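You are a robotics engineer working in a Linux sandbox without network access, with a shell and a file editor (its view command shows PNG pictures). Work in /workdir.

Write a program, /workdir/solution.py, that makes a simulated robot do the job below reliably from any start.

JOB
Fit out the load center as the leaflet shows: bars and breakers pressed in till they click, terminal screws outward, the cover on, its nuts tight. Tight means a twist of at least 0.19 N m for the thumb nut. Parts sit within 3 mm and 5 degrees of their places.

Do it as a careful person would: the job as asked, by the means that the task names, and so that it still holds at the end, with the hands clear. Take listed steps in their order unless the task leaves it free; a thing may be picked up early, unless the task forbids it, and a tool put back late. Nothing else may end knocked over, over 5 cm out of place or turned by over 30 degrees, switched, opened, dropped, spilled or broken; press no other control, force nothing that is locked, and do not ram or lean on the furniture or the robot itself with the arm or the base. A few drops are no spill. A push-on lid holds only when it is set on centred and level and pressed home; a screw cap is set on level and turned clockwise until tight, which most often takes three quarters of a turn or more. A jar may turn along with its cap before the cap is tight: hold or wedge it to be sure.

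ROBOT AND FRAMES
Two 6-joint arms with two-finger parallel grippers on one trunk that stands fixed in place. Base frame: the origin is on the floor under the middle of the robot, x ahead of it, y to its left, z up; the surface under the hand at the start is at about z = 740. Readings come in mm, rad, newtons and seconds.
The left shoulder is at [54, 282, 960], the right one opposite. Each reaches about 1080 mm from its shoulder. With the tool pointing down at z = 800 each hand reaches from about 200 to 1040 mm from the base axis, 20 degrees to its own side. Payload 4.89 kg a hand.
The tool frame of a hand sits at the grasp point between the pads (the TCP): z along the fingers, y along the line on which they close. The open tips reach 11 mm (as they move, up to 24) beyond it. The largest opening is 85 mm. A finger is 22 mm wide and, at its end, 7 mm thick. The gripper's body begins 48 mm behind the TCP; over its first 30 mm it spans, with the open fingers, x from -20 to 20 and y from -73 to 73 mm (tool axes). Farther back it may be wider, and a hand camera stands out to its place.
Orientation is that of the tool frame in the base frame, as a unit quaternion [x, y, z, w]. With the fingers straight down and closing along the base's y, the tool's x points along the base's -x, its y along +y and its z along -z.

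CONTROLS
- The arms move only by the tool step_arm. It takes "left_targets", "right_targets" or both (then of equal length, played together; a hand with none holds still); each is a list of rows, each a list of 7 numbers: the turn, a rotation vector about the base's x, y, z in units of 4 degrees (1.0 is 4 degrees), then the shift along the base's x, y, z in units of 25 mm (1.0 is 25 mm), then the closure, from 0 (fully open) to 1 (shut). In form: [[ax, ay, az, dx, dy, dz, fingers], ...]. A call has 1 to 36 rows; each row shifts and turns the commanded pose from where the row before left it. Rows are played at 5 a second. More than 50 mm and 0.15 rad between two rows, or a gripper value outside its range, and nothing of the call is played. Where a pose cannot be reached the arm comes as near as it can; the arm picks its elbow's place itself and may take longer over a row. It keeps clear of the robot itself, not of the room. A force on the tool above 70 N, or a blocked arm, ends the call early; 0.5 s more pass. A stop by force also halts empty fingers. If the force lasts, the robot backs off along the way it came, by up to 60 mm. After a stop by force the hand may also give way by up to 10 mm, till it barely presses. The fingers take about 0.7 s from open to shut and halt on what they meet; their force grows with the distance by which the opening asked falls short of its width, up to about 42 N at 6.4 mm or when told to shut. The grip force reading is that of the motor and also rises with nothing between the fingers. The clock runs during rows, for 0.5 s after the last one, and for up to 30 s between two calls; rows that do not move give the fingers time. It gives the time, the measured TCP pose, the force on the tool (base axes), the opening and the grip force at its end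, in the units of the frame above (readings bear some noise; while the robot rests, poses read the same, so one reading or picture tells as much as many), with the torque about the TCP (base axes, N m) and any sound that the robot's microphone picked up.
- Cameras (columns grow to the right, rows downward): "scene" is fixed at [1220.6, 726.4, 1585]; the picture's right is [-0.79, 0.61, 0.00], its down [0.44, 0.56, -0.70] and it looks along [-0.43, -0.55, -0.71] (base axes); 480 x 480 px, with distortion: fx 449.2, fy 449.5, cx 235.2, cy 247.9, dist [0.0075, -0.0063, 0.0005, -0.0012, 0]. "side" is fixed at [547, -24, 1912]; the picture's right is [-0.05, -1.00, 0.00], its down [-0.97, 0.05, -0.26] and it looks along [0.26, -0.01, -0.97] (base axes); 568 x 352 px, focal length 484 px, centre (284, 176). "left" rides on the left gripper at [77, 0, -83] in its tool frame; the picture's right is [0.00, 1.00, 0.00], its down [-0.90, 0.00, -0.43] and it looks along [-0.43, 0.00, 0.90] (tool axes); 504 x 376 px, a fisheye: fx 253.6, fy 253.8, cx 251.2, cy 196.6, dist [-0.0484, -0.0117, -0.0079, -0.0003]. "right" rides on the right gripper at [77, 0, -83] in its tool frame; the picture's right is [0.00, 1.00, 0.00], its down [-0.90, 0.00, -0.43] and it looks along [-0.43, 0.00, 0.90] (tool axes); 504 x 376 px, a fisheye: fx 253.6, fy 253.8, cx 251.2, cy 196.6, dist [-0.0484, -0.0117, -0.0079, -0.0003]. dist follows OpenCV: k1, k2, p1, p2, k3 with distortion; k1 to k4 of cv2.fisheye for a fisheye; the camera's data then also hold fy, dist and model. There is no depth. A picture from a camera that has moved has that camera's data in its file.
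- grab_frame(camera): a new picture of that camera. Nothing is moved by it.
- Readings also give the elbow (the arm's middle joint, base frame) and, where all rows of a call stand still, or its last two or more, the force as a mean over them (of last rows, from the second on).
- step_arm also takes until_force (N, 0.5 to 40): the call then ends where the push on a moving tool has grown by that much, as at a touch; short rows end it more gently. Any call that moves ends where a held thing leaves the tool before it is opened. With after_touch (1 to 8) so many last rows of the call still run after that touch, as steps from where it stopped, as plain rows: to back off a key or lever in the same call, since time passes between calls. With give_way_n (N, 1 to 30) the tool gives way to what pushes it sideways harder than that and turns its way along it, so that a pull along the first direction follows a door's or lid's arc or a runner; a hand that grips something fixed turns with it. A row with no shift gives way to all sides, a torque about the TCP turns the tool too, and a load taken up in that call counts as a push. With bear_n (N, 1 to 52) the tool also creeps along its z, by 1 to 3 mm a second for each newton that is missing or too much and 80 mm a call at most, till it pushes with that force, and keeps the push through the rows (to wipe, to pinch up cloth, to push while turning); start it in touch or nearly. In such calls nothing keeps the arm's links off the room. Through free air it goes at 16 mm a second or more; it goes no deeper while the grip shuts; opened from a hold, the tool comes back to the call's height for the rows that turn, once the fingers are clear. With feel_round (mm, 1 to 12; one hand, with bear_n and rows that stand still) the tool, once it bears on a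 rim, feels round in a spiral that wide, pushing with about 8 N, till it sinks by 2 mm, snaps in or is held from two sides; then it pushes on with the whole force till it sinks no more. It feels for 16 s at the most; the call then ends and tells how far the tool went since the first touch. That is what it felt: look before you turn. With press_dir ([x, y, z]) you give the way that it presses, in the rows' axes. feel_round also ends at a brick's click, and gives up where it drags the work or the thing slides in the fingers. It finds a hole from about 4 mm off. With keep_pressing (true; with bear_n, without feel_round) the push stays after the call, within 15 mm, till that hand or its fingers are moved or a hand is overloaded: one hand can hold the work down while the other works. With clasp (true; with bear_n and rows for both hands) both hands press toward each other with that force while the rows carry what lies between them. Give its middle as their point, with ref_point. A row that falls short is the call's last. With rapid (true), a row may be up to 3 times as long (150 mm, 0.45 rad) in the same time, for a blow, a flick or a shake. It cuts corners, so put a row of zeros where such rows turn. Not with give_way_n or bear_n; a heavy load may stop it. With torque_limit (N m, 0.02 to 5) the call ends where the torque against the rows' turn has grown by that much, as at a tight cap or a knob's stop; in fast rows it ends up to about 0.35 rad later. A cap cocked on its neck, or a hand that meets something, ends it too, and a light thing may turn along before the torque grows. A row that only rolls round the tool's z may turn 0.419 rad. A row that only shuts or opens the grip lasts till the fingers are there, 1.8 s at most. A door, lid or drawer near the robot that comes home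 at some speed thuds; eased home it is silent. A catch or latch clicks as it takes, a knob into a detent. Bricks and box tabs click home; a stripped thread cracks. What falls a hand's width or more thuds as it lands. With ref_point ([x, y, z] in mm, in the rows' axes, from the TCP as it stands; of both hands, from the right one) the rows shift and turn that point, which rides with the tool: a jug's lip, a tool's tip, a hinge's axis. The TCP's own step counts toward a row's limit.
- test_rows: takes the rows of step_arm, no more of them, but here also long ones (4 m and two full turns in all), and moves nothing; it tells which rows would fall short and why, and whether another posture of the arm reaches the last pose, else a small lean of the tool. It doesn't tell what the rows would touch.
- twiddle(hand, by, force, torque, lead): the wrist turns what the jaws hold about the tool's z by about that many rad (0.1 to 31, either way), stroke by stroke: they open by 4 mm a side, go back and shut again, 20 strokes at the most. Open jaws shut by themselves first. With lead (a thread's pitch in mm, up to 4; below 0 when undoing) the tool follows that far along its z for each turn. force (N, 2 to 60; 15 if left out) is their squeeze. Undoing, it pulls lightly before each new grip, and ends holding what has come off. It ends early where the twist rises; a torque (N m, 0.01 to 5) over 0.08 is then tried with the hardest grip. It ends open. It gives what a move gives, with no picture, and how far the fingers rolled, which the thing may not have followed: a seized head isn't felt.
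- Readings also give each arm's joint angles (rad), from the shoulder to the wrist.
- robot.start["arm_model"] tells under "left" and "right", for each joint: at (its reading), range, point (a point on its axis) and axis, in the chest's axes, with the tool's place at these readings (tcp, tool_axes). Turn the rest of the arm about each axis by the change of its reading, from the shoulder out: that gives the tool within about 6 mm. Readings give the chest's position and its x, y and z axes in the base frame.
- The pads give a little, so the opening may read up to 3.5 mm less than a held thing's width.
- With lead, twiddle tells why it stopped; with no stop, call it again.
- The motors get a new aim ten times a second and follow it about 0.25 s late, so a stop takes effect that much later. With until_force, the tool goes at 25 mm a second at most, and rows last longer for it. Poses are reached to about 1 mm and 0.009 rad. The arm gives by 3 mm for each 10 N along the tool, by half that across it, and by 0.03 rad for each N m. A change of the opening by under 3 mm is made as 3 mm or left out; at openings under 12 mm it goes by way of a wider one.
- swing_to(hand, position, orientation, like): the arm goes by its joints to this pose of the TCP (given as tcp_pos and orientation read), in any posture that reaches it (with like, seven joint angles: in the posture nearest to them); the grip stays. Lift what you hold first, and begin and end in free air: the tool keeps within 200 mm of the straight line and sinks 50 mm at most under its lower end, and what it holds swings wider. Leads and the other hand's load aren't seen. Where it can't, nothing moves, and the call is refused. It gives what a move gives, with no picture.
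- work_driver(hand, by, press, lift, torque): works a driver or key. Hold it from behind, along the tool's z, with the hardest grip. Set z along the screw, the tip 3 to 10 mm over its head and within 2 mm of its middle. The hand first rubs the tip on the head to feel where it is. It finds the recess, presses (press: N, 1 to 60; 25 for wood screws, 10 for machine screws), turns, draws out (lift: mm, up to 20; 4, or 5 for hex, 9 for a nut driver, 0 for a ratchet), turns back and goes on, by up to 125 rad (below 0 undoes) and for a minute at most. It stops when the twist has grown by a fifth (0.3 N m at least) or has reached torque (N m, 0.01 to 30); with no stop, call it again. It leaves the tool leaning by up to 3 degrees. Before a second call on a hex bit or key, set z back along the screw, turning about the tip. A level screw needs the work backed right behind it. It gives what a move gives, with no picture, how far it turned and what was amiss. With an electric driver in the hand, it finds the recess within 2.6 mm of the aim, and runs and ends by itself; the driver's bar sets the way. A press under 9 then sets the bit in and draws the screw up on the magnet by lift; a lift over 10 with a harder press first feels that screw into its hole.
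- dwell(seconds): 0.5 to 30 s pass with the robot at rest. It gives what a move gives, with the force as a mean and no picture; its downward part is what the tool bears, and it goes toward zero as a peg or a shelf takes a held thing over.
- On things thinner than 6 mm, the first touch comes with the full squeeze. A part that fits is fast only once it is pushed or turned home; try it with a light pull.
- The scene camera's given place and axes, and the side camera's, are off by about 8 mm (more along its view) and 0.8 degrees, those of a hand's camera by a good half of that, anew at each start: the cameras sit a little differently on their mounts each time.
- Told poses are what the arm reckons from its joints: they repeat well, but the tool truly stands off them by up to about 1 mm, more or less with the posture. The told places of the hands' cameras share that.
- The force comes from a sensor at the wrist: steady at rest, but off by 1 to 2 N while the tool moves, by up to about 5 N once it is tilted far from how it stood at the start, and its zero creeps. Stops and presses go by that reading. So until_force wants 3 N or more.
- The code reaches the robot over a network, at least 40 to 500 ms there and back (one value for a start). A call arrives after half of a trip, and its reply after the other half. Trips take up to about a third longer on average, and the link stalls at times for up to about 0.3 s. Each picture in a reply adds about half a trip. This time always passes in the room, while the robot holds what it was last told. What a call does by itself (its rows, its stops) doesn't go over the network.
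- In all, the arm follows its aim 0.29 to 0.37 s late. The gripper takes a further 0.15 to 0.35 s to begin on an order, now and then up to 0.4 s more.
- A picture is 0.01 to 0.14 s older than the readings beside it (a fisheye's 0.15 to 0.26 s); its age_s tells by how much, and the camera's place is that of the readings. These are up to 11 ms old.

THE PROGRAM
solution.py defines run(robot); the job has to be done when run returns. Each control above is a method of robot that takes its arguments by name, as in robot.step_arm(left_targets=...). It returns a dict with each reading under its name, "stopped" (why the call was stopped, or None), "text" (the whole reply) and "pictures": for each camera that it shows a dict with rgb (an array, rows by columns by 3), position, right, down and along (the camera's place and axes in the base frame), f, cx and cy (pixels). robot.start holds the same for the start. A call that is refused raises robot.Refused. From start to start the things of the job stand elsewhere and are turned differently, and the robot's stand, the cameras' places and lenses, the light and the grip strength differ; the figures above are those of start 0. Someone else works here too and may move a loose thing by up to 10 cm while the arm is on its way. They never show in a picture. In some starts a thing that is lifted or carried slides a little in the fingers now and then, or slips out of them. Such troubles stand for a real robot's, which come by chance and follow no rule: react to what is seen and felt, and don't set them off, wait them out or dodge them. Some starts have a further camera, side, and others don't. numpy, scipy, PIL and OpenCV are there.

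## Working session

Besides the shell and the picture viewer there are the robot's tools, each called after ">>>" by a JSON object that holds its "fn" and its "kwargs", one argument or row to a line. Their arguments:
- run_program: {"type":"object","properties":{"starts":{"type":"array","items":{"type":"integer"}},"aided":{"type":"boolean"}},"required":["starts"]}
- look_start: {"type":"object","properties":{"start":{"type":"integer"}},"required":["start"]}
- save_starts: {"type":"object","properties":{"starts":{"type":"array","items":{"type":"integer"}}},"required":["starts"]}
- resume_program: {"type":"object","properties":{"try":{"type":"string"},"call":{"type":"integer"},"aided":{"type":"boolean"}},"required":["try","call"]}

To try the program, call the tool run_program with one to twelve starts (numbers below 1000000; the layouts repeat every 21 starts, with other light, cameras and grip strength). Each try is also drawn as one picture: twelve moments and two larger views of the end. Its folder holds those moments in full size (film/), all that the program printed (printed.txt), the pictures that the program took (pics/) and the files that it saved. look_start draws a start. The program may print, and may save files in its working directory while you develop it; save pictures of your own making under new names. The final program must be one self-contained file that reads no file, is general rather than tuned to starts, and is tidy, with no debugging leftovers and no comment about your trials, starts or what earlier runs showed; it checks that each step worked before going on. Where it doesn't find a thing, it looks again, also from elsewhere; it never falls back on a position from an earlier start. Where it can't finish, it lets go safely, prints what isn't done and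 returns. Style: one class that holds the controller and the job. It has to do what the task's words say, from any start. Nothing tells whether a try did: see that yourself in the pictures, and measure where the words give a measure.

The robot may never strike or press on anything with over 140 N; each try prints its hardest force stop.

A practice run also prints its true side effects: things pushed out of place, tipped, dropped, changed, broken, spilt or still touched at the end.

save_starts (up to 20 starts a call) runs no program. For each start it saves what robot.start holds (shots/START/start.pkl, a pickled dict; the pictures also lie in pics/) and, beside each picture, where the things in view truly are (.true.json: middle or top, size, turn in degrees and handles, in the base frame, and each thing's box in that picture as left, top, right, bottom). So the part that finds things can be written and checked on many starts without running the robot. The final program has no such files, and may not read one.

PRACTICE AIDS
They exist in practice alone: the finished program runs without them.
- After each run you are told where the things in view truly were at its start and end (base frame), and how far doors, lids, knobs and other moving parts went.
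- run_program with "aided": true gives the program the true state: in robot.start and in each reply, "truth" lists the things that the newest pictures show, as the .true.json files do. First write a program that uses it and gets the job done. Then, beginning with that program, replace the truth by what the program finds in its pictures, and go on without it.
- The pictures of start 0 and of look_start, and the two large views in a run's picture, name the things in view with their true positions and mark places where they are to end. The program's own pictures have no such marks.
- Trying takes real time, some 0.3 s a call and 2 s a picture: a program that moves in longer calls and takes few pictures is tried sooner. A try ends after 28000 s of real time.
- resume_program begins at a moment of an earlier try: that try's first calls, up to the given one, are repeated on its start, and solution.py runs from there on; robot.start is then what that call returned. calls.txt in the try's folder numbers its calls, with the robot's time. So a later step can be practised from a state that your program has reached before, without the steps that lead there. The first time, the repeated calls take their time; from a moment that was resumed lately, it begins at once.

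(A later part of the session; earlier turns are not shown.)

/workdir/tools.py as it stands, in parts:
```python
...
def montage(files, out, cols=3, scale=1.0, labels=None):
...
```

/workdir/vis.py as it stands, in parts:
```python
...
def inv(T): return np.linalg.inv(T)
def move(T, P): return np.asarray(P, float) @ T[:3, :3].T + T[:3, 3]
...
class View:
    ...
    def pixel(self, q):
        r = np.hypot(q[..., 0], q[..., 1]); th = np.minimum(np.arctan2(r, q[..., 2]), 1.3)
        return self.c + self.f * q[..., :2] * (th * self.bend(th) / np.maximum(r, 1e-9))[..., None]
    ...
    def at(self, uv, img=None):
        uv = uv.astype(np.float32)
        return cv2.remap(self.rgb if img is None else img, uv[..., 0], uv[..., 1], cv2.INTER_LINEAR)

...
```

>>> {"fn": "run_program", "kwargs": {
  "starts": [1,2,3,4,5,6,7,8,9,10],
  "aided": true
}}

```text
start 1: the program ran to its end; ended at 103 s after 58 calls; force stops 0; side effects: none; picture: runs/008_start1/film.png
truly, at the start (base frame, mm): panel cover middle [754.0, 386.0, 759.0], turned -90.0 degrees; double breaker middle [980.0, -193.0, 773.0], turned -63.0 degrees; branch breaker middle [836.0, -302.0, 773.0], turned -90.0 degrees; branch breaker middle [731.0, -347.0, 773.0], turned -102.0 degrees; branch breaker middle [836.0, -419.0, 773.0], turned -121.0 degrees; branch breaker middle [740.0, -199.0, 773.0], turned -90.0 degrees; branch breaker middle [655.0, -430.0, 773.0], turned -85.0 degrees; branch breaker middle [853.0, -234.0, 773.0], turned -83.0 degrees; double breaker middle [956.0, -413.0, 773.0], turned -68.0 degrees; branch breaker middle [646.0, -271.0, 773.0], turned -114.0 degrees; branch breaker middle [835.0, -352.0, 773.0], turned -96.0 degrees; main breaker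 middle [970.0, -316.0, 773.0], turned -106.0 degrees; neutral bar middle [900.0, 246.0, 750.0], turned -7.0 degrees; ground bar middle [1076.0, 314.0, 750.0], turned 31.0 degrees; thumb nut middle [1065.0, 215.0, 747.0], turned -113.0 degrees; thumb nut middle [957.0, 334.0, 747.0], turned -122.0 degrees
truly, at the end (base frame, mm): panel cover middle [754.0, 386.0, 759.0], turned -90.0 degrees; double breaker middle [980.0, -193.0, 773.0], turned -63.0 degrees; branch breaker middle [836.0, -302.0, 773.0], turned -90.0 degrees; branch breaker middle [731.0, -347.0, 773.0], turned -102.0 degrees; branch breaker middle [836.0, -419.0, 773.0], turned -121.0 degrees; branch breaker middle [740.0, -199.0, 773.0], turned -90.0 degrees; branch breaker middle [655.0, -430.0, 773.0], turned -85.0 degrees; branch breaker middle [853.0, -234.0, 773.0], turned -83.0 degrees; double breaker middle [956.0, -413.0, 773.0], turned -68.0 degrees; branch breaker middle [646.0, -271.0, 773.0], turned -114.0 degrees; branch breaker middle [835.0, -352.0, 773.0], turned -96.0 degrees; main breaker middle [970.0, -316.0, 773.0], turned -106.0 degrees; neutral bar middle [900.0, 246.0, 750.0], turned -7.0 degrees; ground bar middle [1076.0, 314.0, 750.0], turned 31.0 degrees; thumb nut middle [1065.0, 215.0, 747.0], turned -113.0 degrees; thumb nut middle [957.0, 334.0, 747.0], turned -122.0 degrees
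t 102.8

start 2: the program ran to its end; ended at 102 s after 58 calls; force stops 0; side effects: none; picture: runs/008_start2/film.png
truly, at the start (base frame, mm): panel cover middle [746.0, 392.0, 759.0], turned -95.0 degrees; double breaker middle [973.0, -239.0, 773.0], turned -77.0 degrees; branch breaker middle [850.0, -300.0, 773.0], turned -102.0 degrees; branch breaker middle [626.0, -362.0, 773.0], turned -118.0 degrees; branch breaker middle [875.0, -434.0, 773.0], turned -72.0 degrees; branch breaker middle [640.0, -176.0, 773.0], turned -117.0 degrees; branch breaker middle [773.0, -423.0, 773.0], turned -71.0 degrees; branch breaker middle [747.0, -243.0, 773.0], turned -91.0 degrees; double breaker middle [974.0, -414.0, 773.0], turned -84.0 degrees; branch breaker middle [626.0, -267.0, 773.0], turned -79.0 degrees; branch breaker middle [729.0, -290.0, 773.0], turned -96.0 degrees; main breaker middle [956.0, -324.0, 773.0], turned -71.0 degrees; neutral bar middle [909.0, 244.0, 750.0], turned -7.0 degrees; ground bar middle [962.0, 295.0, 750.0], turned 21.0 degrees; thumb nut middle [1018.0, 144.0, 747.0], turned -100.0 degrees; thumb nut middle [1029.0, 195.0, 747.0], turned -108.0 degrees
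truly, at the end (base frame, mm): panel cover middle [746.0, 392.0, 759.0], turned -95.0 degrees; double breaker middle [973.0, -239.0, 773.0], turned -77.0 degrees; branch breaker middle [850.0, -300.0, 773.0], turned -102.0 degrees; branch breaker middle [626.0, -362.0, 773.0], turned -118.0 degrees; branch breaker middle [875.0, -434.0, 773.0], turned -72.0 degrees; branch breaker middle [640.0, -176.0, 773.0], turned -117.0 degrees; branch breaker middle [773.0, -423.0, 773.0], turned -71.0 degrees; branch breaker middle [747.0, -243.0, 773.0], turned -91.0 degrees; double breaker middle [974.0, -414.0, 773.0], turned -84.0 degrees; branch breaker middle [626.0, -267.0, 773.0], turned -79.0 degrees; branch breaker middle [729.0, -290.0, 773.0], turned -96.0 degrees; main breaker middle [956.0, -324.0, 773.0], turned -71.0 degrees; neutral bar middle [909.0, 244.0, 750.0], turned -7.0 degrees; ground bar middle [962.0, 295.0, 750.0], turned 21.0 degrees; thumb nut middle [1018.0, 144.0, 747.0], turned -100.0 degrees; thumb nut middle [1029.0, 195.0, 747.0], turned -108.0 degrees
t 101.8

start 3: the program ran to its end; ended at 108 s after 58 calls; force stops 0; side effects: none; picture: runs/008_start3/film.png
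truly, at the start (base frame, mm): panel cover middle [772.0, 421.0, 759.0], turned -90.0 degrees; double breaker middle [1022.0, -218.0, 773.0], turned -54.0 degrees; branch breaker middle [845.0, -304.0, 773.0], turned -97.0 degrees; branch breaker middle [624.0, -261.0, 773.0], turned -75.0 degrees; branch breaker middle [866.0, -424.0, 773.0], turned -81.0 degrees; branch breaker middle [729.0, -217.0, 773.0], turned -86.0 degrees; branch breaker middle [698.0, -425.0, 773.0], turned -55.0 degrees; branch breaker middle [893.0, -223.0, 773.0], turned -110.0 degrees; double breaker middle [1021.0, -398.0, 773.0], turned -82.0 degrees; branch breaker middle [745.0, -317.0, 773.0], turned -79.0 degrees; branch breaker middle [843.0, -363.0, 773.0], turned -108.0 degrees; main breaker middle [1029.0, -316.0, 773.0], turned -90.0 degrees; neutral bar middle [949.0, 254.0, 750.0], turned -14.0 degrees; ground bar middle [975.0, 446.0, 750.0], turned 2.0 degrees; thumb nut middle [1011.0, 142.0, 747.0], turned -117.0 degrees; thumb nut middle [1012.0, 226.0, 747.0], turned -100.0 degrees
truly, at the end (base frame, mm): panel cover middle [772.0, 421.0, 759.0], turned -90.0 degrees; double breaker middle [1022.0, -218.0, 773.0], turned -54.0 degrees; branch breaker middle [845.0, -304.0, 773.0], turned -97.0 degrees; branch breaker middle [624.0, -261.0, 773.0], turned -75.0 degrees; branch breaker middle [866.0, -424.0, 773.0], turned -81.0 degrees; branch breaker middle [729.0, -217.0, 773.0], turned -86.0 degrees; branch breaker middle [698.0, -425.0, 773.0], turned -55.0 degrees; branch breaker middle [893.0, -223.0, 773.0], turned -110.0 degrees; double breaker middle [1021.0, -398.0, 773.0], turned -82.0 degrees; branch breaker middle [745.0, -317.0, 773.0], turned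 -79.0 degrees; branch breaker middle [843.0, -363.0, 773.0], turned -108.0 degrees; main breaker middle [1029.0, -316.0, 773.0], turned -90.0 degrees; neutral bar middle [949.0, 254.0, 750.0], turned -14.0 degrees; ground bar middle [975.0, 446.0, 750.0], turned 2.0 degrees; thumb nut middle [1011.0, 142.0, 747.0], turned -117.0 degrees; thumb nut middle [1012.0, 226.0, 747.0], turned -100.0 degrees
t 108.2

start 4: the program ran to its end; ended at 94 s after 58 calls; force stops 0; side effects: none; picture: runs/008_start4/film.png
truly, at the start (base frame, mm): panel cover middle [756.0, 425.0, 759.0], turned -109.0 degrees; double breaker middle [1004.0, -154.0, 773.0], turned -92.0 degrees; branch breaker middle [882.0, -300.0, 773.0], turned -102.0 degrees; branch breaker middle [639.0, -321.0, 773.0], turned -61.0 degrees; branch breaker middle [837.0, -398.0, 773.0], turned -95.0 degrees; branch breaker middle [618.0, -189.0, 773.0], turned -82.0 degrees; branch breaker middle [668.0, -400.0, 773.0], turned -124.0 degrees; branch breaker middle [774.0, -246.0, 773.0], turned -74.0 degrees; double breaker middle [949.0, -430.0, 773.0], turned -74.0 degrees; branch breaker middle [665.0, -260.0, 773.0], turned -95.0 degrees; branch breaker middle [845.0, -352.0, 773.0], turned -90.0 degrees; main breaker middle [1033.0, -304.0, 773.0], turned -57.0 degrees; neutral bar middle [953.0, 247.0, 750.0], turned 9.0 degrees; ground bar middle [970.0, 373.0, 750.0], turned -3.0 degrees; thumb nut middle [996.0, 147.0, 747.0], turned -112.0 degrees; thumb nut middle [1011.0, 270.0, 747.0], turned -105.0 degrees
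truly, at the end (base frame, mm): panel cover middle [756.0, 425.0, 759.0], turned -109.0 degrees; double breaker middle [1004.0, -154.0, 773.0], turned -92.0 degrees; branch breaker middle [882.0, -300.0, 773.0], turned -102.0 degrees; branch breaker middle [639.0, -321.0, 773.0], turned -61.0 degrees; branch breaker middle [837.0, -398.0, 773.0], turned -95.0 degrees; branch breaker middle [618.0, -189.0, 773.0], turned -82.0 degrees; branch breaker middle [668.0, -400.0, 773.0], turned -124.0 degrees; branch breaker middle [774.0, -246.0, 773.0], turned -74.0 degrees; double breaker middle [949.0, -430.0, 773.0], turned -74.0 degrees; branch breaker middle [665.0, -260.0, 773.0], turned -95.0 degrees; branch breaker middle [845.0, -352.0, 773.0], turned -90.0 degrees; main breaker middle [1033.0, -304.0, 773.0], turned -57.0 degrees; neutral bar middle [953.0, 247.0, 750.0], turned 9.0 degrees; ground bar middle [970.0, 373.0, 750.0], turned -3.0 degrees; thumb nut middle [996.0, 147.0, 747.0], turned -112.0 degrees; thumb nut middle [1011.0, 270.0, 747.0], turned -105.0 degrees
t 93.4

start 5: the program ran to its end; ended at 96 s after 58 calls; force stops 0; side effects: none; picture: runs/008_start5/film.png
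truly, at the start (base frame, mm): panel cover middle [790.0, 420.0, 759.0], turned -84.0 degrees; double breaker middle [954.0, -242.0, 773.0], turned -99.0 degrees; branch breaker middle [845.0, -306.0, 773.0], turned -88.0 degrees; branch breaker middle [634.0, -242.0, 773.0], turned -100.0 degrees; branch breaker middle [838.0, -452.0, 773.0], turned -76.0 degrees; branch breaker middle [736.0, -212.0, 773.0], turned -84.0 degrees; branch breaker middle [645.0, -397.0, 773.0], turned -73.0 degrees; branch breaker middle [853.0, -253.0, 773.0], turned -104.0 degrees; double breaker middle [985.0, -419.0, 773.0], turned -90.0 degrees; branch breaker middle [751.0, -282.0, 773.0], turned -62.0 degrees; branch breaker middle [778.0, -368.0, 773.0], turned -100.0 degrees; main breaker middle [947.0, -340.0, 773.0], turned -81.0 degrees; neutral bar middle [961.0, 244.0, 750.0], turned -6.0 degrees; ground bar middle [953.0, 374.0, 750.0], turned -4.0 degrees; thumb nut middle [1024.0, 182.0, 747.0], turned -63.0 degrees; thumb nut middle [1015.0, 250.0, 747.0], turned -121.0 degrees
truly, at the end (base frame, mm): panel cover middle [790.0, 420.0, 759.0], turned -84.0 degrees; double breaker middle [954.0, -242.0, 773.0], turned -99.0 degrees; branch breaker middle [845.0, -306.0, 773.0], turned -88.0 degrees; branch breaker middle [634.0, -242.0, 773.0], turned -100.0 degrees; branch breaker middle [838.0, -452.0, 773.0], turned -76.0 degrees; branch breaker middle [736.0, -212.0, 773.0], turned -84.0 degrees; branch breaker middle [645.0, -397.0, 773.0], turned -73.0 degrees; branch breaker middle [853.0, -253.0, 773.0], turned -104.0 degrees; double breaker middle [985.0, -419.0, 773.0], turned -90.0 degrees; branch breaker middle [751.0, -282.0, 773.0], turned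 -62.0 degrees; branch breaker middle [778.0, -368.0, 773.0], turned -100.0 degrees; main breaker middle [947.0, -340.0, 773.0], turned -81.0 degrees; neutral bar middle [961.0, 244.0, 750.0], turned -6.0 degrees; ground bar middle [953.0, 374.0, 750.0], turned -4.0 degrees; thumb nut middle [1024.0, 182.0, 747.0], turned -63.0 degrees; thumb nut middle [1015.0, 250.0, 747.0], turned -121.0 degrees
t 95.7

start 6: the program ran to its end; ended at 100 s after 58 calls; force stops 0; side effects: none; picture: runs/008_start6/film.png
truly, at the start (base frame, mm): panel cover middle [723.0, 391.0, 759.0], turned -94.0 degrees; double breaker middle [995.0, -215.0, 773.0], turned -73.0 degrees; branch breaker middle [866.0, -305.0, 773.0], turned -89.0 degrees; branch breaker middle [616.0, -278.0, 773.0], turned -107.0 degrees; branch breaker middle [711.0, -348.0, 773.0], turned -77.0 degrees; branch breaker middle [639.0, -197.0, 773.0], turned -113.0 degrees; branch breaker middle [614.0, -407.0, 773.0], turned -88.0 degrees; branch breaker middle [833.0, -232.0, 773.0], turned -67.0 degrees; double breaker middle [861.0, -469.0, 773.0], turned -89.0 degrees; branch breaker middle [737.0, -266.0, 773.0], turned -92.0 degrees; branch breaker middle [815.0, -390.0, 773.0], turned -110.0 degrees; main breaker middle [990.0, -327.0, 773.0], turned -111.0 degrees; neutral bar middle [947.0, 250.0, 750.0], turned 21.0 degrees; ground bar middle [946.0, 439.0, 750.0], turned -32.0 degrees; thumb nut middle [1007.0, 129.0, 747.0], turned -63.0 degrees; thumb nut middle [1014.0, 235.0, 747.0], turned -95.0 degrees
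truly, at the end (base frame, mm): panel cover middle [723.0, 391.0, 759.0], turned -94.0 degrees; double breaker middle [995.0, -215.0, 773.0], turned -73.0 degrees; branch breaker middle [866.0, -305.0, 773.0], turned -89.0 degrees; branch breaker middle [616.0, -278.0, 773.0], turned -107.0 degrees; branch breaker middle [711.0, -348.0, 773.0], turned -77.0 degrees; branch breaker middle [639.0, -197.0, 773.0], turned -113.0 degrees; branch breaker middle [614.0, -407.0, 773.0], turned -88.0 degrees; branch breaker middle [833.0, -232.0, 773.0], turned -67.0 degrees; double breaker middle [861.0, -469.0, 773.0], turned -89.0 degrees; branch breaker middle [737.0, -266.0, 773.0], turned -92.0 degrees; branch breaker middle [815.0, -390.0, 773.0], turned -110.0 degrees; main breaker middle [990.0, -327.0, 773.0], turned -111.0 degrees; neutral bar middle [947.0, 250.0, 750.0], turned 21.0 degrees; ground bar middle [946.0, 439.0, 750.0], turned -32.0 degrees; thumb nut middle [1007.0, 129.0, 747.0], turned -63.0 degrees; thumb nut middle [1014.0, 235.0, 747.0], turned -95.0 degrees
t 99.9

start 7: the program ran to its end; ended at 94 s after 58 calls; force stops 0; side effects: none; picture: runs/008_start7/film.png
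truly, at the start (base frame, mm): panel cover middle [707.0, 389.0, 759.0], turned -84.0 degrees; double breaker middle [996.0, -222.0, 773.0], turned -91.0 degrees; branch breaker middle [828.0, -295.0, 773.0], turned -79.0 degrees; branch breaker middle [634.0, -239.0, 773.0], turned -63.0 degrees; branch breaker middle [973.0, -419.0, 773.0], turned -98.0 degrees; branch breaker middle [620.0, -113.0, 773.0], turned -87.0 degrees; branch breaker middle [727.0, -398.0, 773.0], turned -99.0 degrees; branch breaker middle [890.0, -214.0, 773.0], turned -71.0 degrees; double breaker middle [829.0, -464.0, 773.0], turned -93.0 degrees; branch breaker middle [754.0, -229.0, 773.0], turned -64.0 degrees; branch breaker middle [847.0, -356.0, 773.0], turned -93.0 degrees; main breaker middle [954.0, -350.0, 773.0], turned -100.0 degrees; neutral bar middle [942.0, 287.0, 750.0], turned -26.0 degrees; ground bar middle [916.0, 445.0, 750.0], turned 16.0 degrees; thumb nut middle [1025.0, 98.0, 747.0], turned -91.0 degrees; thumb nut middle [1037.0, 183.0, 747.0], turned -75.0 degrees
truly, at the end (base frame, mm): panel cover middle [707.0, 389.0, 759.0], turned -84.0 degrees; double breaker middle [996.0, -222.0, 773.0], turned -91.0 degrees; branch breaker middle [828.0, -295.0, 773.0], turned -79.0 degrees; branch breaker middle [634.0, -239.0, 773.0], turned -63.0 degrees; branch breaker middle [973.0, -419.0, 773.0], turned -98.0 degrees; branch breaker middle [620.0, -113.0, 773.0], turned -87.0 degrees; branch breaker middle [727.0, -398.0, 773.0], turned -99.0 degrees; branch breaker middle [890.0, -214.0, 773.0], turned -71.0 degrees; double breaker middle [829.0, -464.0, 773.0], turned -93.0 degrees; branch breaker middle [754.0, -229.0, 773.0], turned -64.0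 degrees; branch breaker middle [847.0, -356.0, 773.0], turned -93.0 degrees; main breaker middle [954.0, -350.0, 773.0], turned -100.0 degrees; neutral bar middle [942.0, 287.0, 750.0], turned -26.0 degrees; ground bar middle [916.0, 445.0, 750.0], turned 16.0 degrees; thumb nut middle [1025.0, 98.0, 747.0], turned -91.0 degrees; thumb nut middle [1037.0, 183.0, 747.0], turned -75.0 degrees
t 94.0

start 8: the program ran to its end; ended at 95 s after 58 calls; force stops 0; side effects: none; picture: runs/008_start8/film.png
truly, at the start (base frame, mm): panel cover middle [712.0, 372.0, 759.0], turned -72.0 degrees; double breaker middle [942.0, -238.0, 773.0], turned -92.0 degrees; branch breaker middle [863.0, -303.0, 773.0], turned -98.0 degrees; branch breaker middle [624.0, -241.0, 773.0], turned -105.0 degrees; branch breaker middle [837.0, -434.0, 773.0], turned -92.0 degrees; branch breaker middle [623.0, -128.0, 773.0], turned -73.0 degrees; branch breaker middle [652.0, -395.0, 773.0], turned -113.0 degrees; branch breaker middle [827.0, -243.0, 773.0], turned -88.0 degrees; double breaker middle [968.0, -436.0, 773.0], turned -74.0 degrees; branch breaker middle [731.0, -300.0, 773.0], turned -100.0 degrees; branch breaker middle [844.0, -365.0, 773.0], turned -80.0 degrees; main breaker middle [1017.0, -326.0, 773.0], turned -85.0 degrees; neutral bar middle [951.0, 256.0, 750.0], turned 23.0 degrees; ground bar middle [928.0, 419.0, 750.0], turned -22.0 degrees; thumb nut middle [979.0, 171.0, 747.0], turned -88.0 degrees; thumb nut middle [1064.0, 226.0, 747.0], turned -85.0 degrees
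truly, at the end (base frame, mm): panel cover middle [712.0, 372.0, 759.0], turned -72.0 degrees; double breaker middle [942.0, -238.0, 773.0], turned -92.0 degrees; branch breaker middle [863.0, -303.0, 773.0], turned -98.0 degrees; branch breaker middle [624.0, -241.0, 773.0], turned -105.0 degrees; branch breaker middle [837.0, -434.0, 773.0], turned -92.0 degrees; branch breaker middle [623.0, -128.0, 773.0], turned -73.0 degrees; branch breaker middle [652.0, -395.0, 773.0], turned -113.0 degrees; branch breaker middle [827.0, -243.0, 773.0], turned -88.0 degrees; double breaker middle [968.0, -436.0, 773.0], turned -74.0 degrees; branch breaker middle [731.0, -300.0, 773.0], turned -100.0 degrees; branch breaker middle [844.0, -365.0, 773.0], turned -80.0 degrees; main breaker middle [1017.0, -326.0, 773.0], turned -85.0 degrees; neutral bar middle [951.0, 256.0, 750.0], turned 23.0 degrees; ground bar middle [928.0, 419.0, 750.0], turned -22.0 degrees; thumb nut middle [979.0, 171.0, 747.0], turned -88.0 degrees; thumb nut middle [1064.0, 226.0, 747.0], turned -85.0 degrees
t 94.9

start 9: the program ran to its end; ended at 110 s after 58 calls; force stops 0; side effects: none; picture: runs/008_start9/film.png
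truly, at the start (base frame, mm): panel cover middle [678.0, 397.0, 759.0], turned -83.0 degrees; double breaker middle [974.0, -212.0, 773.0], turned -71.0 degrees; branch breaker middle [841.0, -298.0, 773.0], turned -100.0 degrees; branch breaker middle [731.0, -351.0, 773.0], turned -81.0 degrees; branch breaker middle [875.0, -447.0, 773.0], turned -102.0 degrees; branch breaker middle [622.0, -170.0, 773.0], turned -58.0 degrees; branch breaker middle [602.0, -335.0, 773.0], turned -107.0 degrees; branch breaker middle [745.0, -220.0, 773.0], turned -71.0 degrees; double breaker middle [980.0, -425.0, 773.0], turned -120.0 degrees; branch breaker middle [726.0, -296.0, 773.0], turned -96.0 degrees; branch breaker middle [866.0, -368.0, 773.0], turned -107.0 degrees; main breaker middle [972.0, -329.0, 773.0], turned -94.0 degrees; neutral bar middle [900.0, 270.0, 750.0], turned -34.0 degrees; ground bar middle [919.0, 452.0, 750.0], turned -7.0 degrees; thumb nut middle [1039.0, 170.0, 747.0], turned -107.0 degrees; thumb nut middle [1039.0, 271.0, 747.0], turned -70.0 degrees
truly, at the end (base frame, mm): panel cover middle [678.0, 397.0, 759.0], turned -83.0 degrees; double breaker middle [974.0, -212.0, 773.0], turned -71.0 degrees; branch breaker middle [841.0, -298.0, 773.0], turned -100.0 degrees; branch breaker middle [731.0, -351.0, 773.0], turned -81.0 degrees; branch breaker middle [875.0, -447.0, 773.0], turned -102.0 degrees; branch breaker middle [622.0, -170.0, 773.0], turned -58.0 degrees; branch breaker middle [602.0, -335.0, 773.0], turned -107.0 degrees; branch breaker middle [745.0, -220.0, 773.0], turned -71.0 degrees; double breaker middle [980.0, -425.0, 773.0], turned -120.0 degrees; branch breaker middle [726.0, -296.0, 773.0], turned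 -96.0 degrees; branch breaker middle [866.0, -368.0, 773.0], turned -107.0 degrees; main breaker middle [972.0, -329.0, 773.0], turned -94.0 degrees; neutral bar middle [900.0, 270.0, 750.0], turned -34.0 degrees; ground bar middle [919.0, 452.0, 750.0], turned -7.0 degrees; thumb nut middle [1039.0, 170.0, 747.0], turned -107.0 degrees; thumb nut middle [1039.0, 271.0, 747.0], turned -70.0 degrees
t 109.6

start 10: the program ran to its end; ended at 88 s after 58 calls; force stops 0; side effects: none; picture: runs/008_start10/film.png
truly, at the start (base frame, mm): panel cover middle [667.0, 397.0, 759.0], turned -102.0 degrees; double breaker middle [953.0, -202.0, 773.0], turned -77.0 degrees; branch breaker middle [841.0, -297.0, 773.0], turned -73.0 degrees; branch breaker middle [614.0, -249.0, 773.0], turned -102.0 degrees; branch breaker middle [860.0, -440.0, 773.0], turned -80.0 degrees; branch breaker middle [727.0, -220.0, 773.0], turned -65.0 degrees; branch breaker middle [730.0, -408.0, 773.0], turned -108.0 degrees; branch breaker middle [834.0, -235.0, 773.0], turned -85.0 degrees; double breaker middle [1050.0, -309.0, 773.0], turned -86.0 degrees; branch breaker middle [675.0, -313.0, 773.0], turned -61.0 degrees; branch breaker middle [827.0, -368.0, 773.0], turned -117.0 degrees; main breaker middle [946.0, -350.0, 773.0], turned -84.0 degrees; neutral bar middle [905.0, 273.0, 750.0], turned 25.0 degrees; ground bar middle [860.0, 398.0, 750.0], turned -26.0 degrees; thumb nut middle [989.0, 149.0, 747.0], turned -94.0 degrees; thumb nut middle [1060.0, 285.0, 747.0], turned -100.0 degrees
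truly, at the end (base frame, mm): panel cover middle [667.0, 397.0, 759.0], turned -102.0 degrees; double breaker middle [953.0, -202.0, 773.0], turned -77.0 degrees; branch breaker middle [841.0, -297.0, 773.0], turned -73.0 degrees; branch breaker middle [614.0, -249.0, 773.0], turned -102.0 degrees; branch breaker middle [860.0, -440.0, 773.0], turned -80.0 degrees; branch breaker middle [727.0, -220.0, 773.0], turned -65.0 degrees; branch breaker middle [730.0, -408.0, 773.0], turned -108.0 degrees; branch breaker middle [834.0, -235.0, 773.0], turned -85.0 degrees; double breaker middle [1050.0, -309.0, 773.0], turned -86.0 degrees; branch breaker middle [675.0, -313.0, 773.0], turned -61.0 degrees; branch breaker middle [827.0, -368.0, 773.0], turned -117.0 degrees; main breaker middle [946.0, -350.0, 773.0], turned -84.0 degrees; neutral bar middle [905.0, 273.0, 750.0], turned 25.0 degrees; ground bar middle [860.0, 398.0, 750.0], turned -26.0 degrees; thumb nut middle [989.0, 149.0, 747.0], turned -94.0 degrees; thumb nut middle [1060.0, 285.0, 747.0], turned -100.0 degrees
err right [810.   0. 900.  -0.   0.   0.] [ 0.5  1.  -1.2]
t 87.4
```

```bash
cd /workdir && cat > tmp/o3.py <<'E'
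import sys; sys.path.insert(0,'/workdir')
from tools import *
ims=[]
for s in range(1,11):
    V=pickle.load(open('runs/008_start%d/views.pkl'%s,'rb'))
    ims+=[v['pic']['rgb'][::-1,::-1,::-1].copy() for v in V if v['tag']=='leaflet']
montage(ims,'tmp/m1.png',4,labels=list(range(1,11)))
V=pickle.load(open('runs/008_start3/views.pkl','rb'))
montage([v['pic']['rgb'][::-1,::-1,::-1].copy() for v in V if v['tag']!='leaflet'][:20],'tmp/m2.png',4,scale=.8)
E
python3 tmp/o3.py
```

```text
(no output)
```

View /workdir/tmp/m1.png

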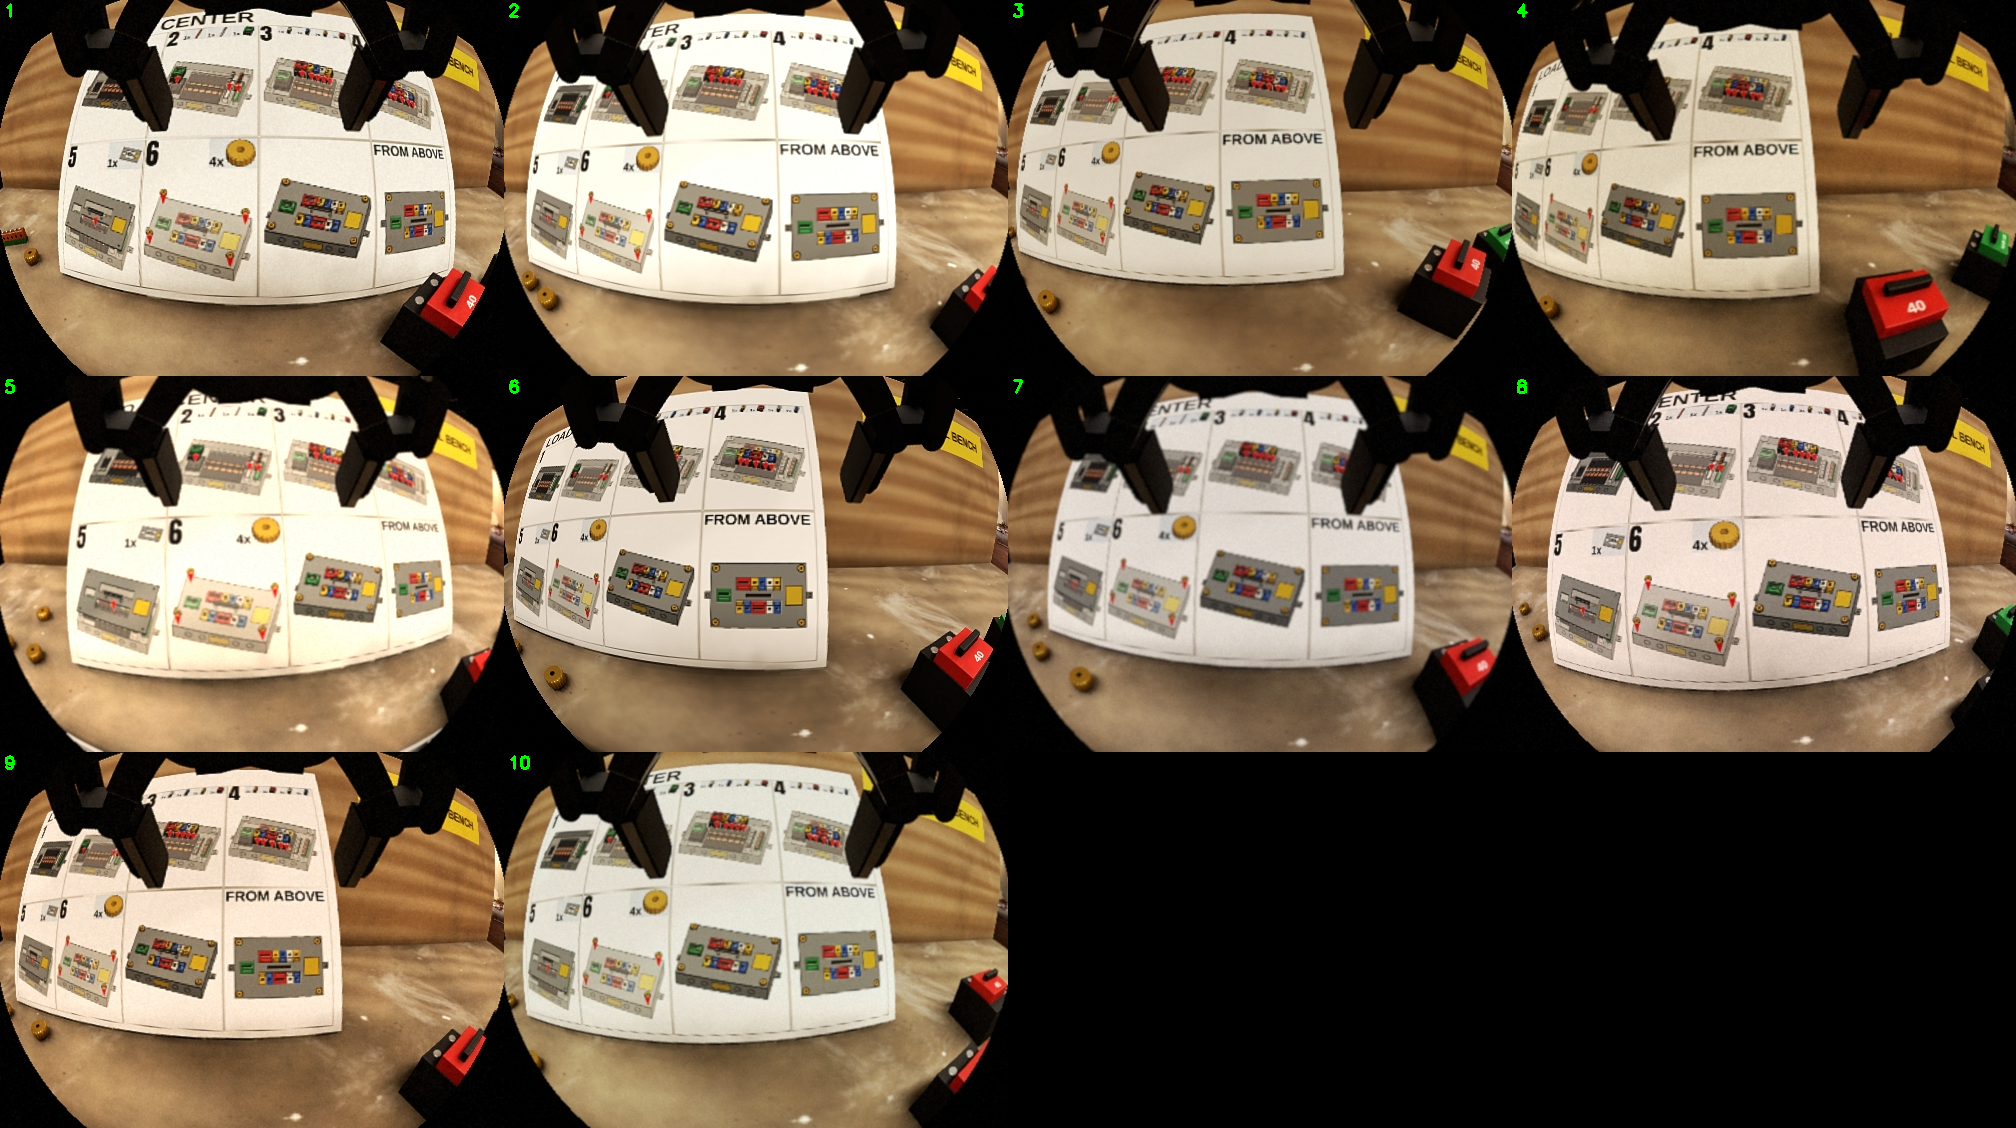

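View /workdir/tmp/m2.png

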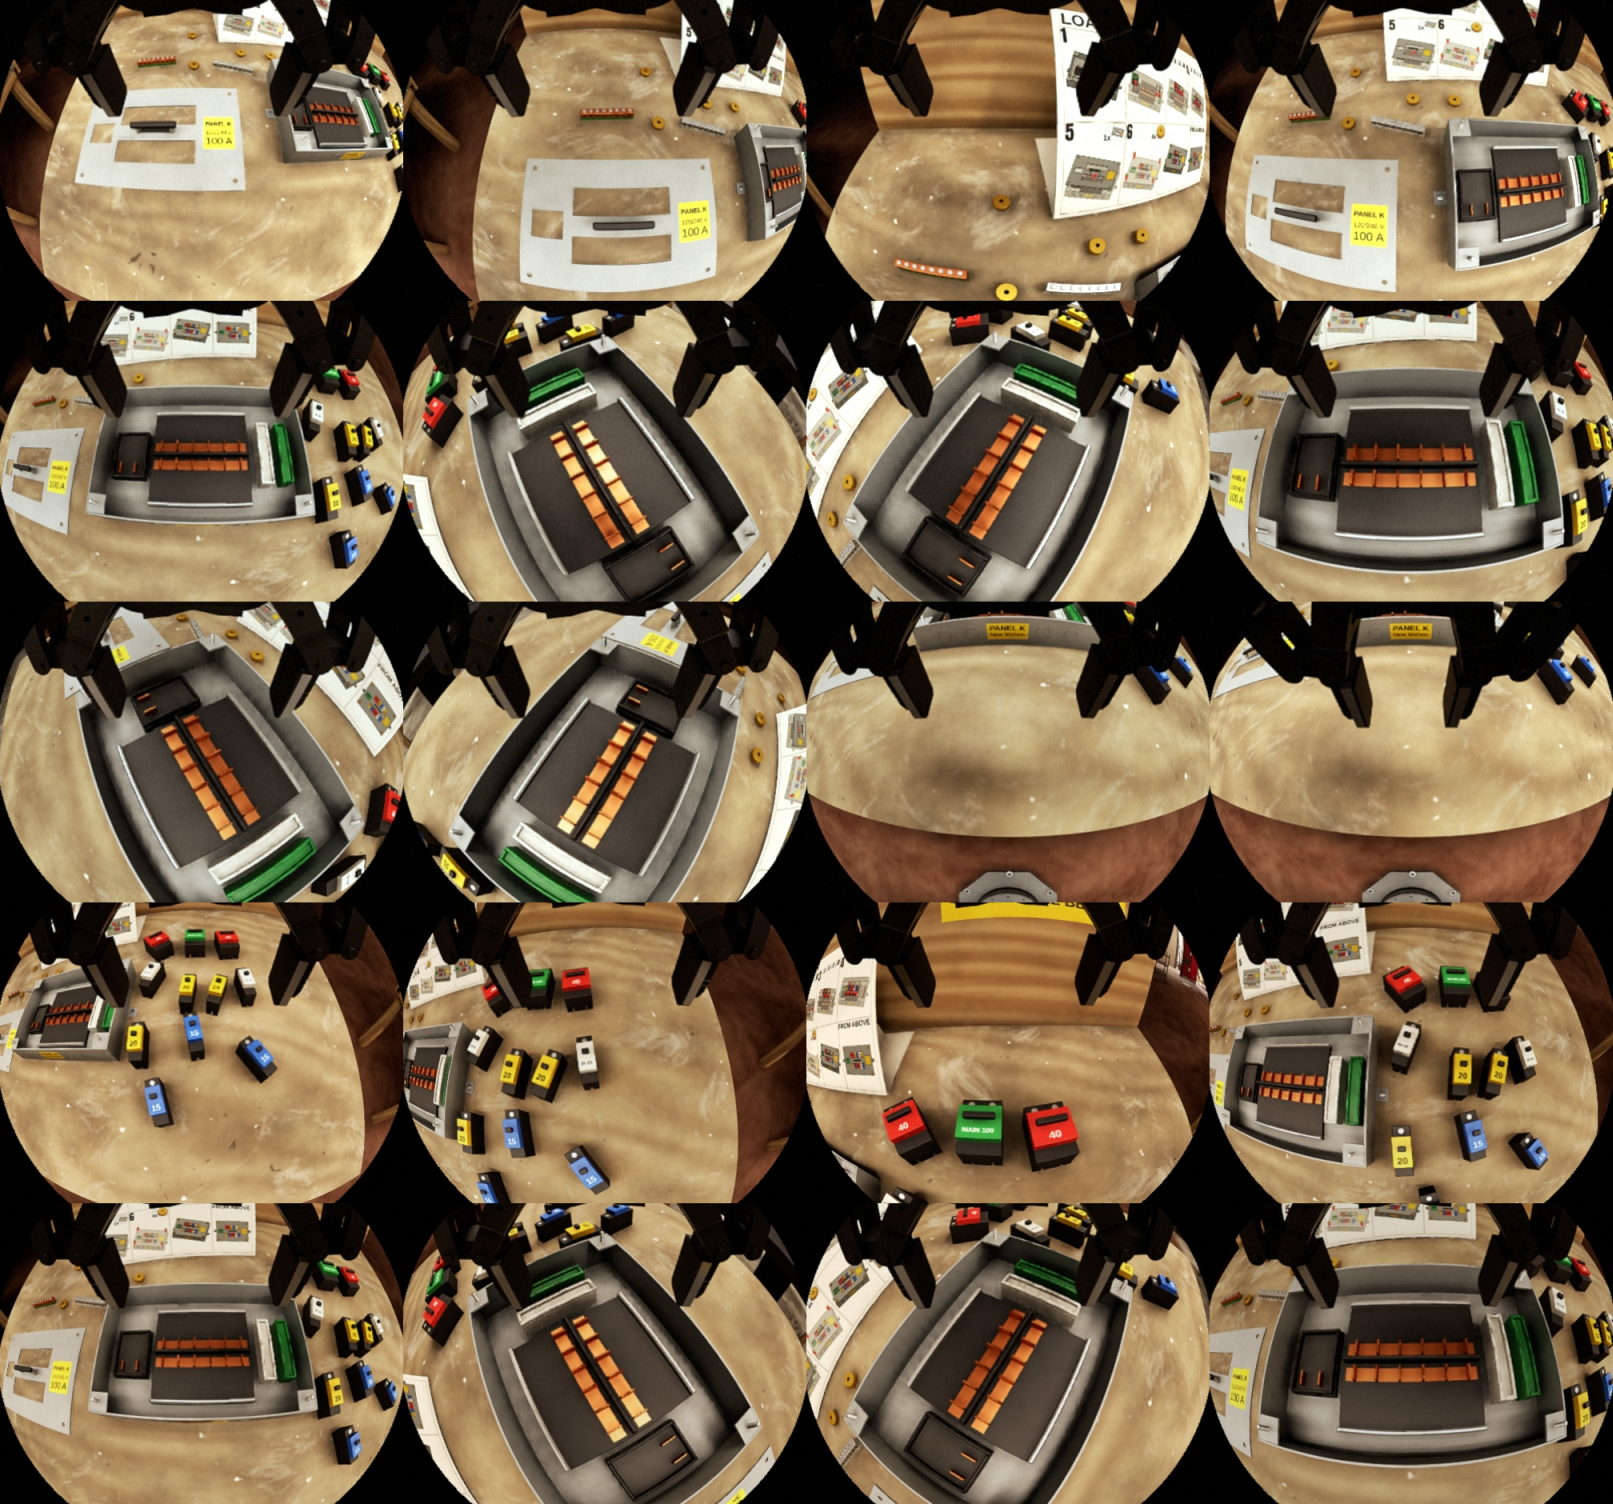

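```bash
cd /workdir
cat > tmp/o4.py <<'E'
import sys; sys.path.insert(0,'/workdir')
from tools import *
from vis import *
np.set_printoptions(precision=0,suppress=True,linewidth=220)
def col(v,P): 
    uv=v.pixel(move(inv(v.told),P)); return np.median(v.at(uv[None])[0],0)
g=np.stack(np.meshgrid(np.linspace(-1,1,7),np.linspace(-1,1,7)),-1).reshape(-1,2)
def patch(x,y,z,r): return np.c_[g*r+[x,y],np.full(len(g),z)]
for s in range(1,11):
    V=pickle.load(open('runs/008_start%d/views.pkl'%s,'rb'))
    for h in ('left','right'):
        W=[v for v in V if v['hand']==h]; sg=1 if h=='left' else -1
        o=[col(View(v['pic']),patch(650,0,740,30)) for v in W if v['tag'] in('high','fingers')][:2]
        o+=[col(View(W[0]['pic']),patch(520,330*sg,740,30))]
        hv=View([v for v in W if v['tag']=='box'][2]['pic'])
        o+=[col(hv,patch(770,0,753,15))]
        print(s,h[0],*o)
E
python3 tmp/o4.py
```

```text
1 l [201. 168. 124.] [225. 193. 145.] [198. 162. 120.] [87. 76. 70.]
1 r [177. 145. 101.] [173. 147. 103.] [184. 157. 113.] [79. 69. 60.]
2 l [200. 164. 115.] [208. 172. 122.] [164. 132.  92.] [75. 64. 56.]
2 r [175. 144. 101.] [170. 143. 102.] [191. 164. 118.] [71. 62. 54.]
3 l [186. 160. 112.] [192. 169. 122.] [192. 161. 112.] [77. 67. 58.]
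3 r [179. 145.  98.] [203. 168. 115.] [202. 171. 118.] [65. 54. 45.]
4 l [195. 151.  97.] [180. 141.  91.] [165. 127.  80.] [59. 50. 39.]
4 r [150. 118.  76.] [154. 122.  79.] [170. 136.  87.] [52. 44. 35.]
5 l [185. 160. 126.] [199. 175. 139.] [163. 138. 109.] [66. 63. 62.]
5 r [211. 170. 121.] [208. 170. 121.] [247. 204. 148.] [84. 74. 66.]
6 l [196. 163. 116.] [196. 168. 123.] [173. 142. 102.] [71. 64. 58.]
6 r [185. 150. 107.] [192. 160. 115.] [190. 161. 118.] [64. 57. 51.]
7 l [197. 165. 124.] [199. 169. 130.] [157. 129.  97.] [67. 61. 58.]
7 r [177. 147. 111.] [182. 154. 117.] [185. 158. 121.] [60. 56. 54.]
8 l [194. 174. 140.] [210. 189. 153.] [205. 180. 145.] [90. 85. 83.]
8 r [190. 159. 124.] [188. 159. 125.] [213. 183. 147.] [78. 70. 66.]
9 l [194. 158. 107.] [185. 153. 105.] [168. 134.  91.] [68. 59. 50.]
9 r [185. 144.  97.] [206. 161. 109.] [228. 182. 125.] [70. 59. 49.]
10 l [216. 187. 132.] [229. 202. 147.] [213. 186. 131.] [93. 84. 71.]
10 r [195. 169. 120.] [197. 173. 127.] [195. 174. 130.] [76. 69. 60.]
```

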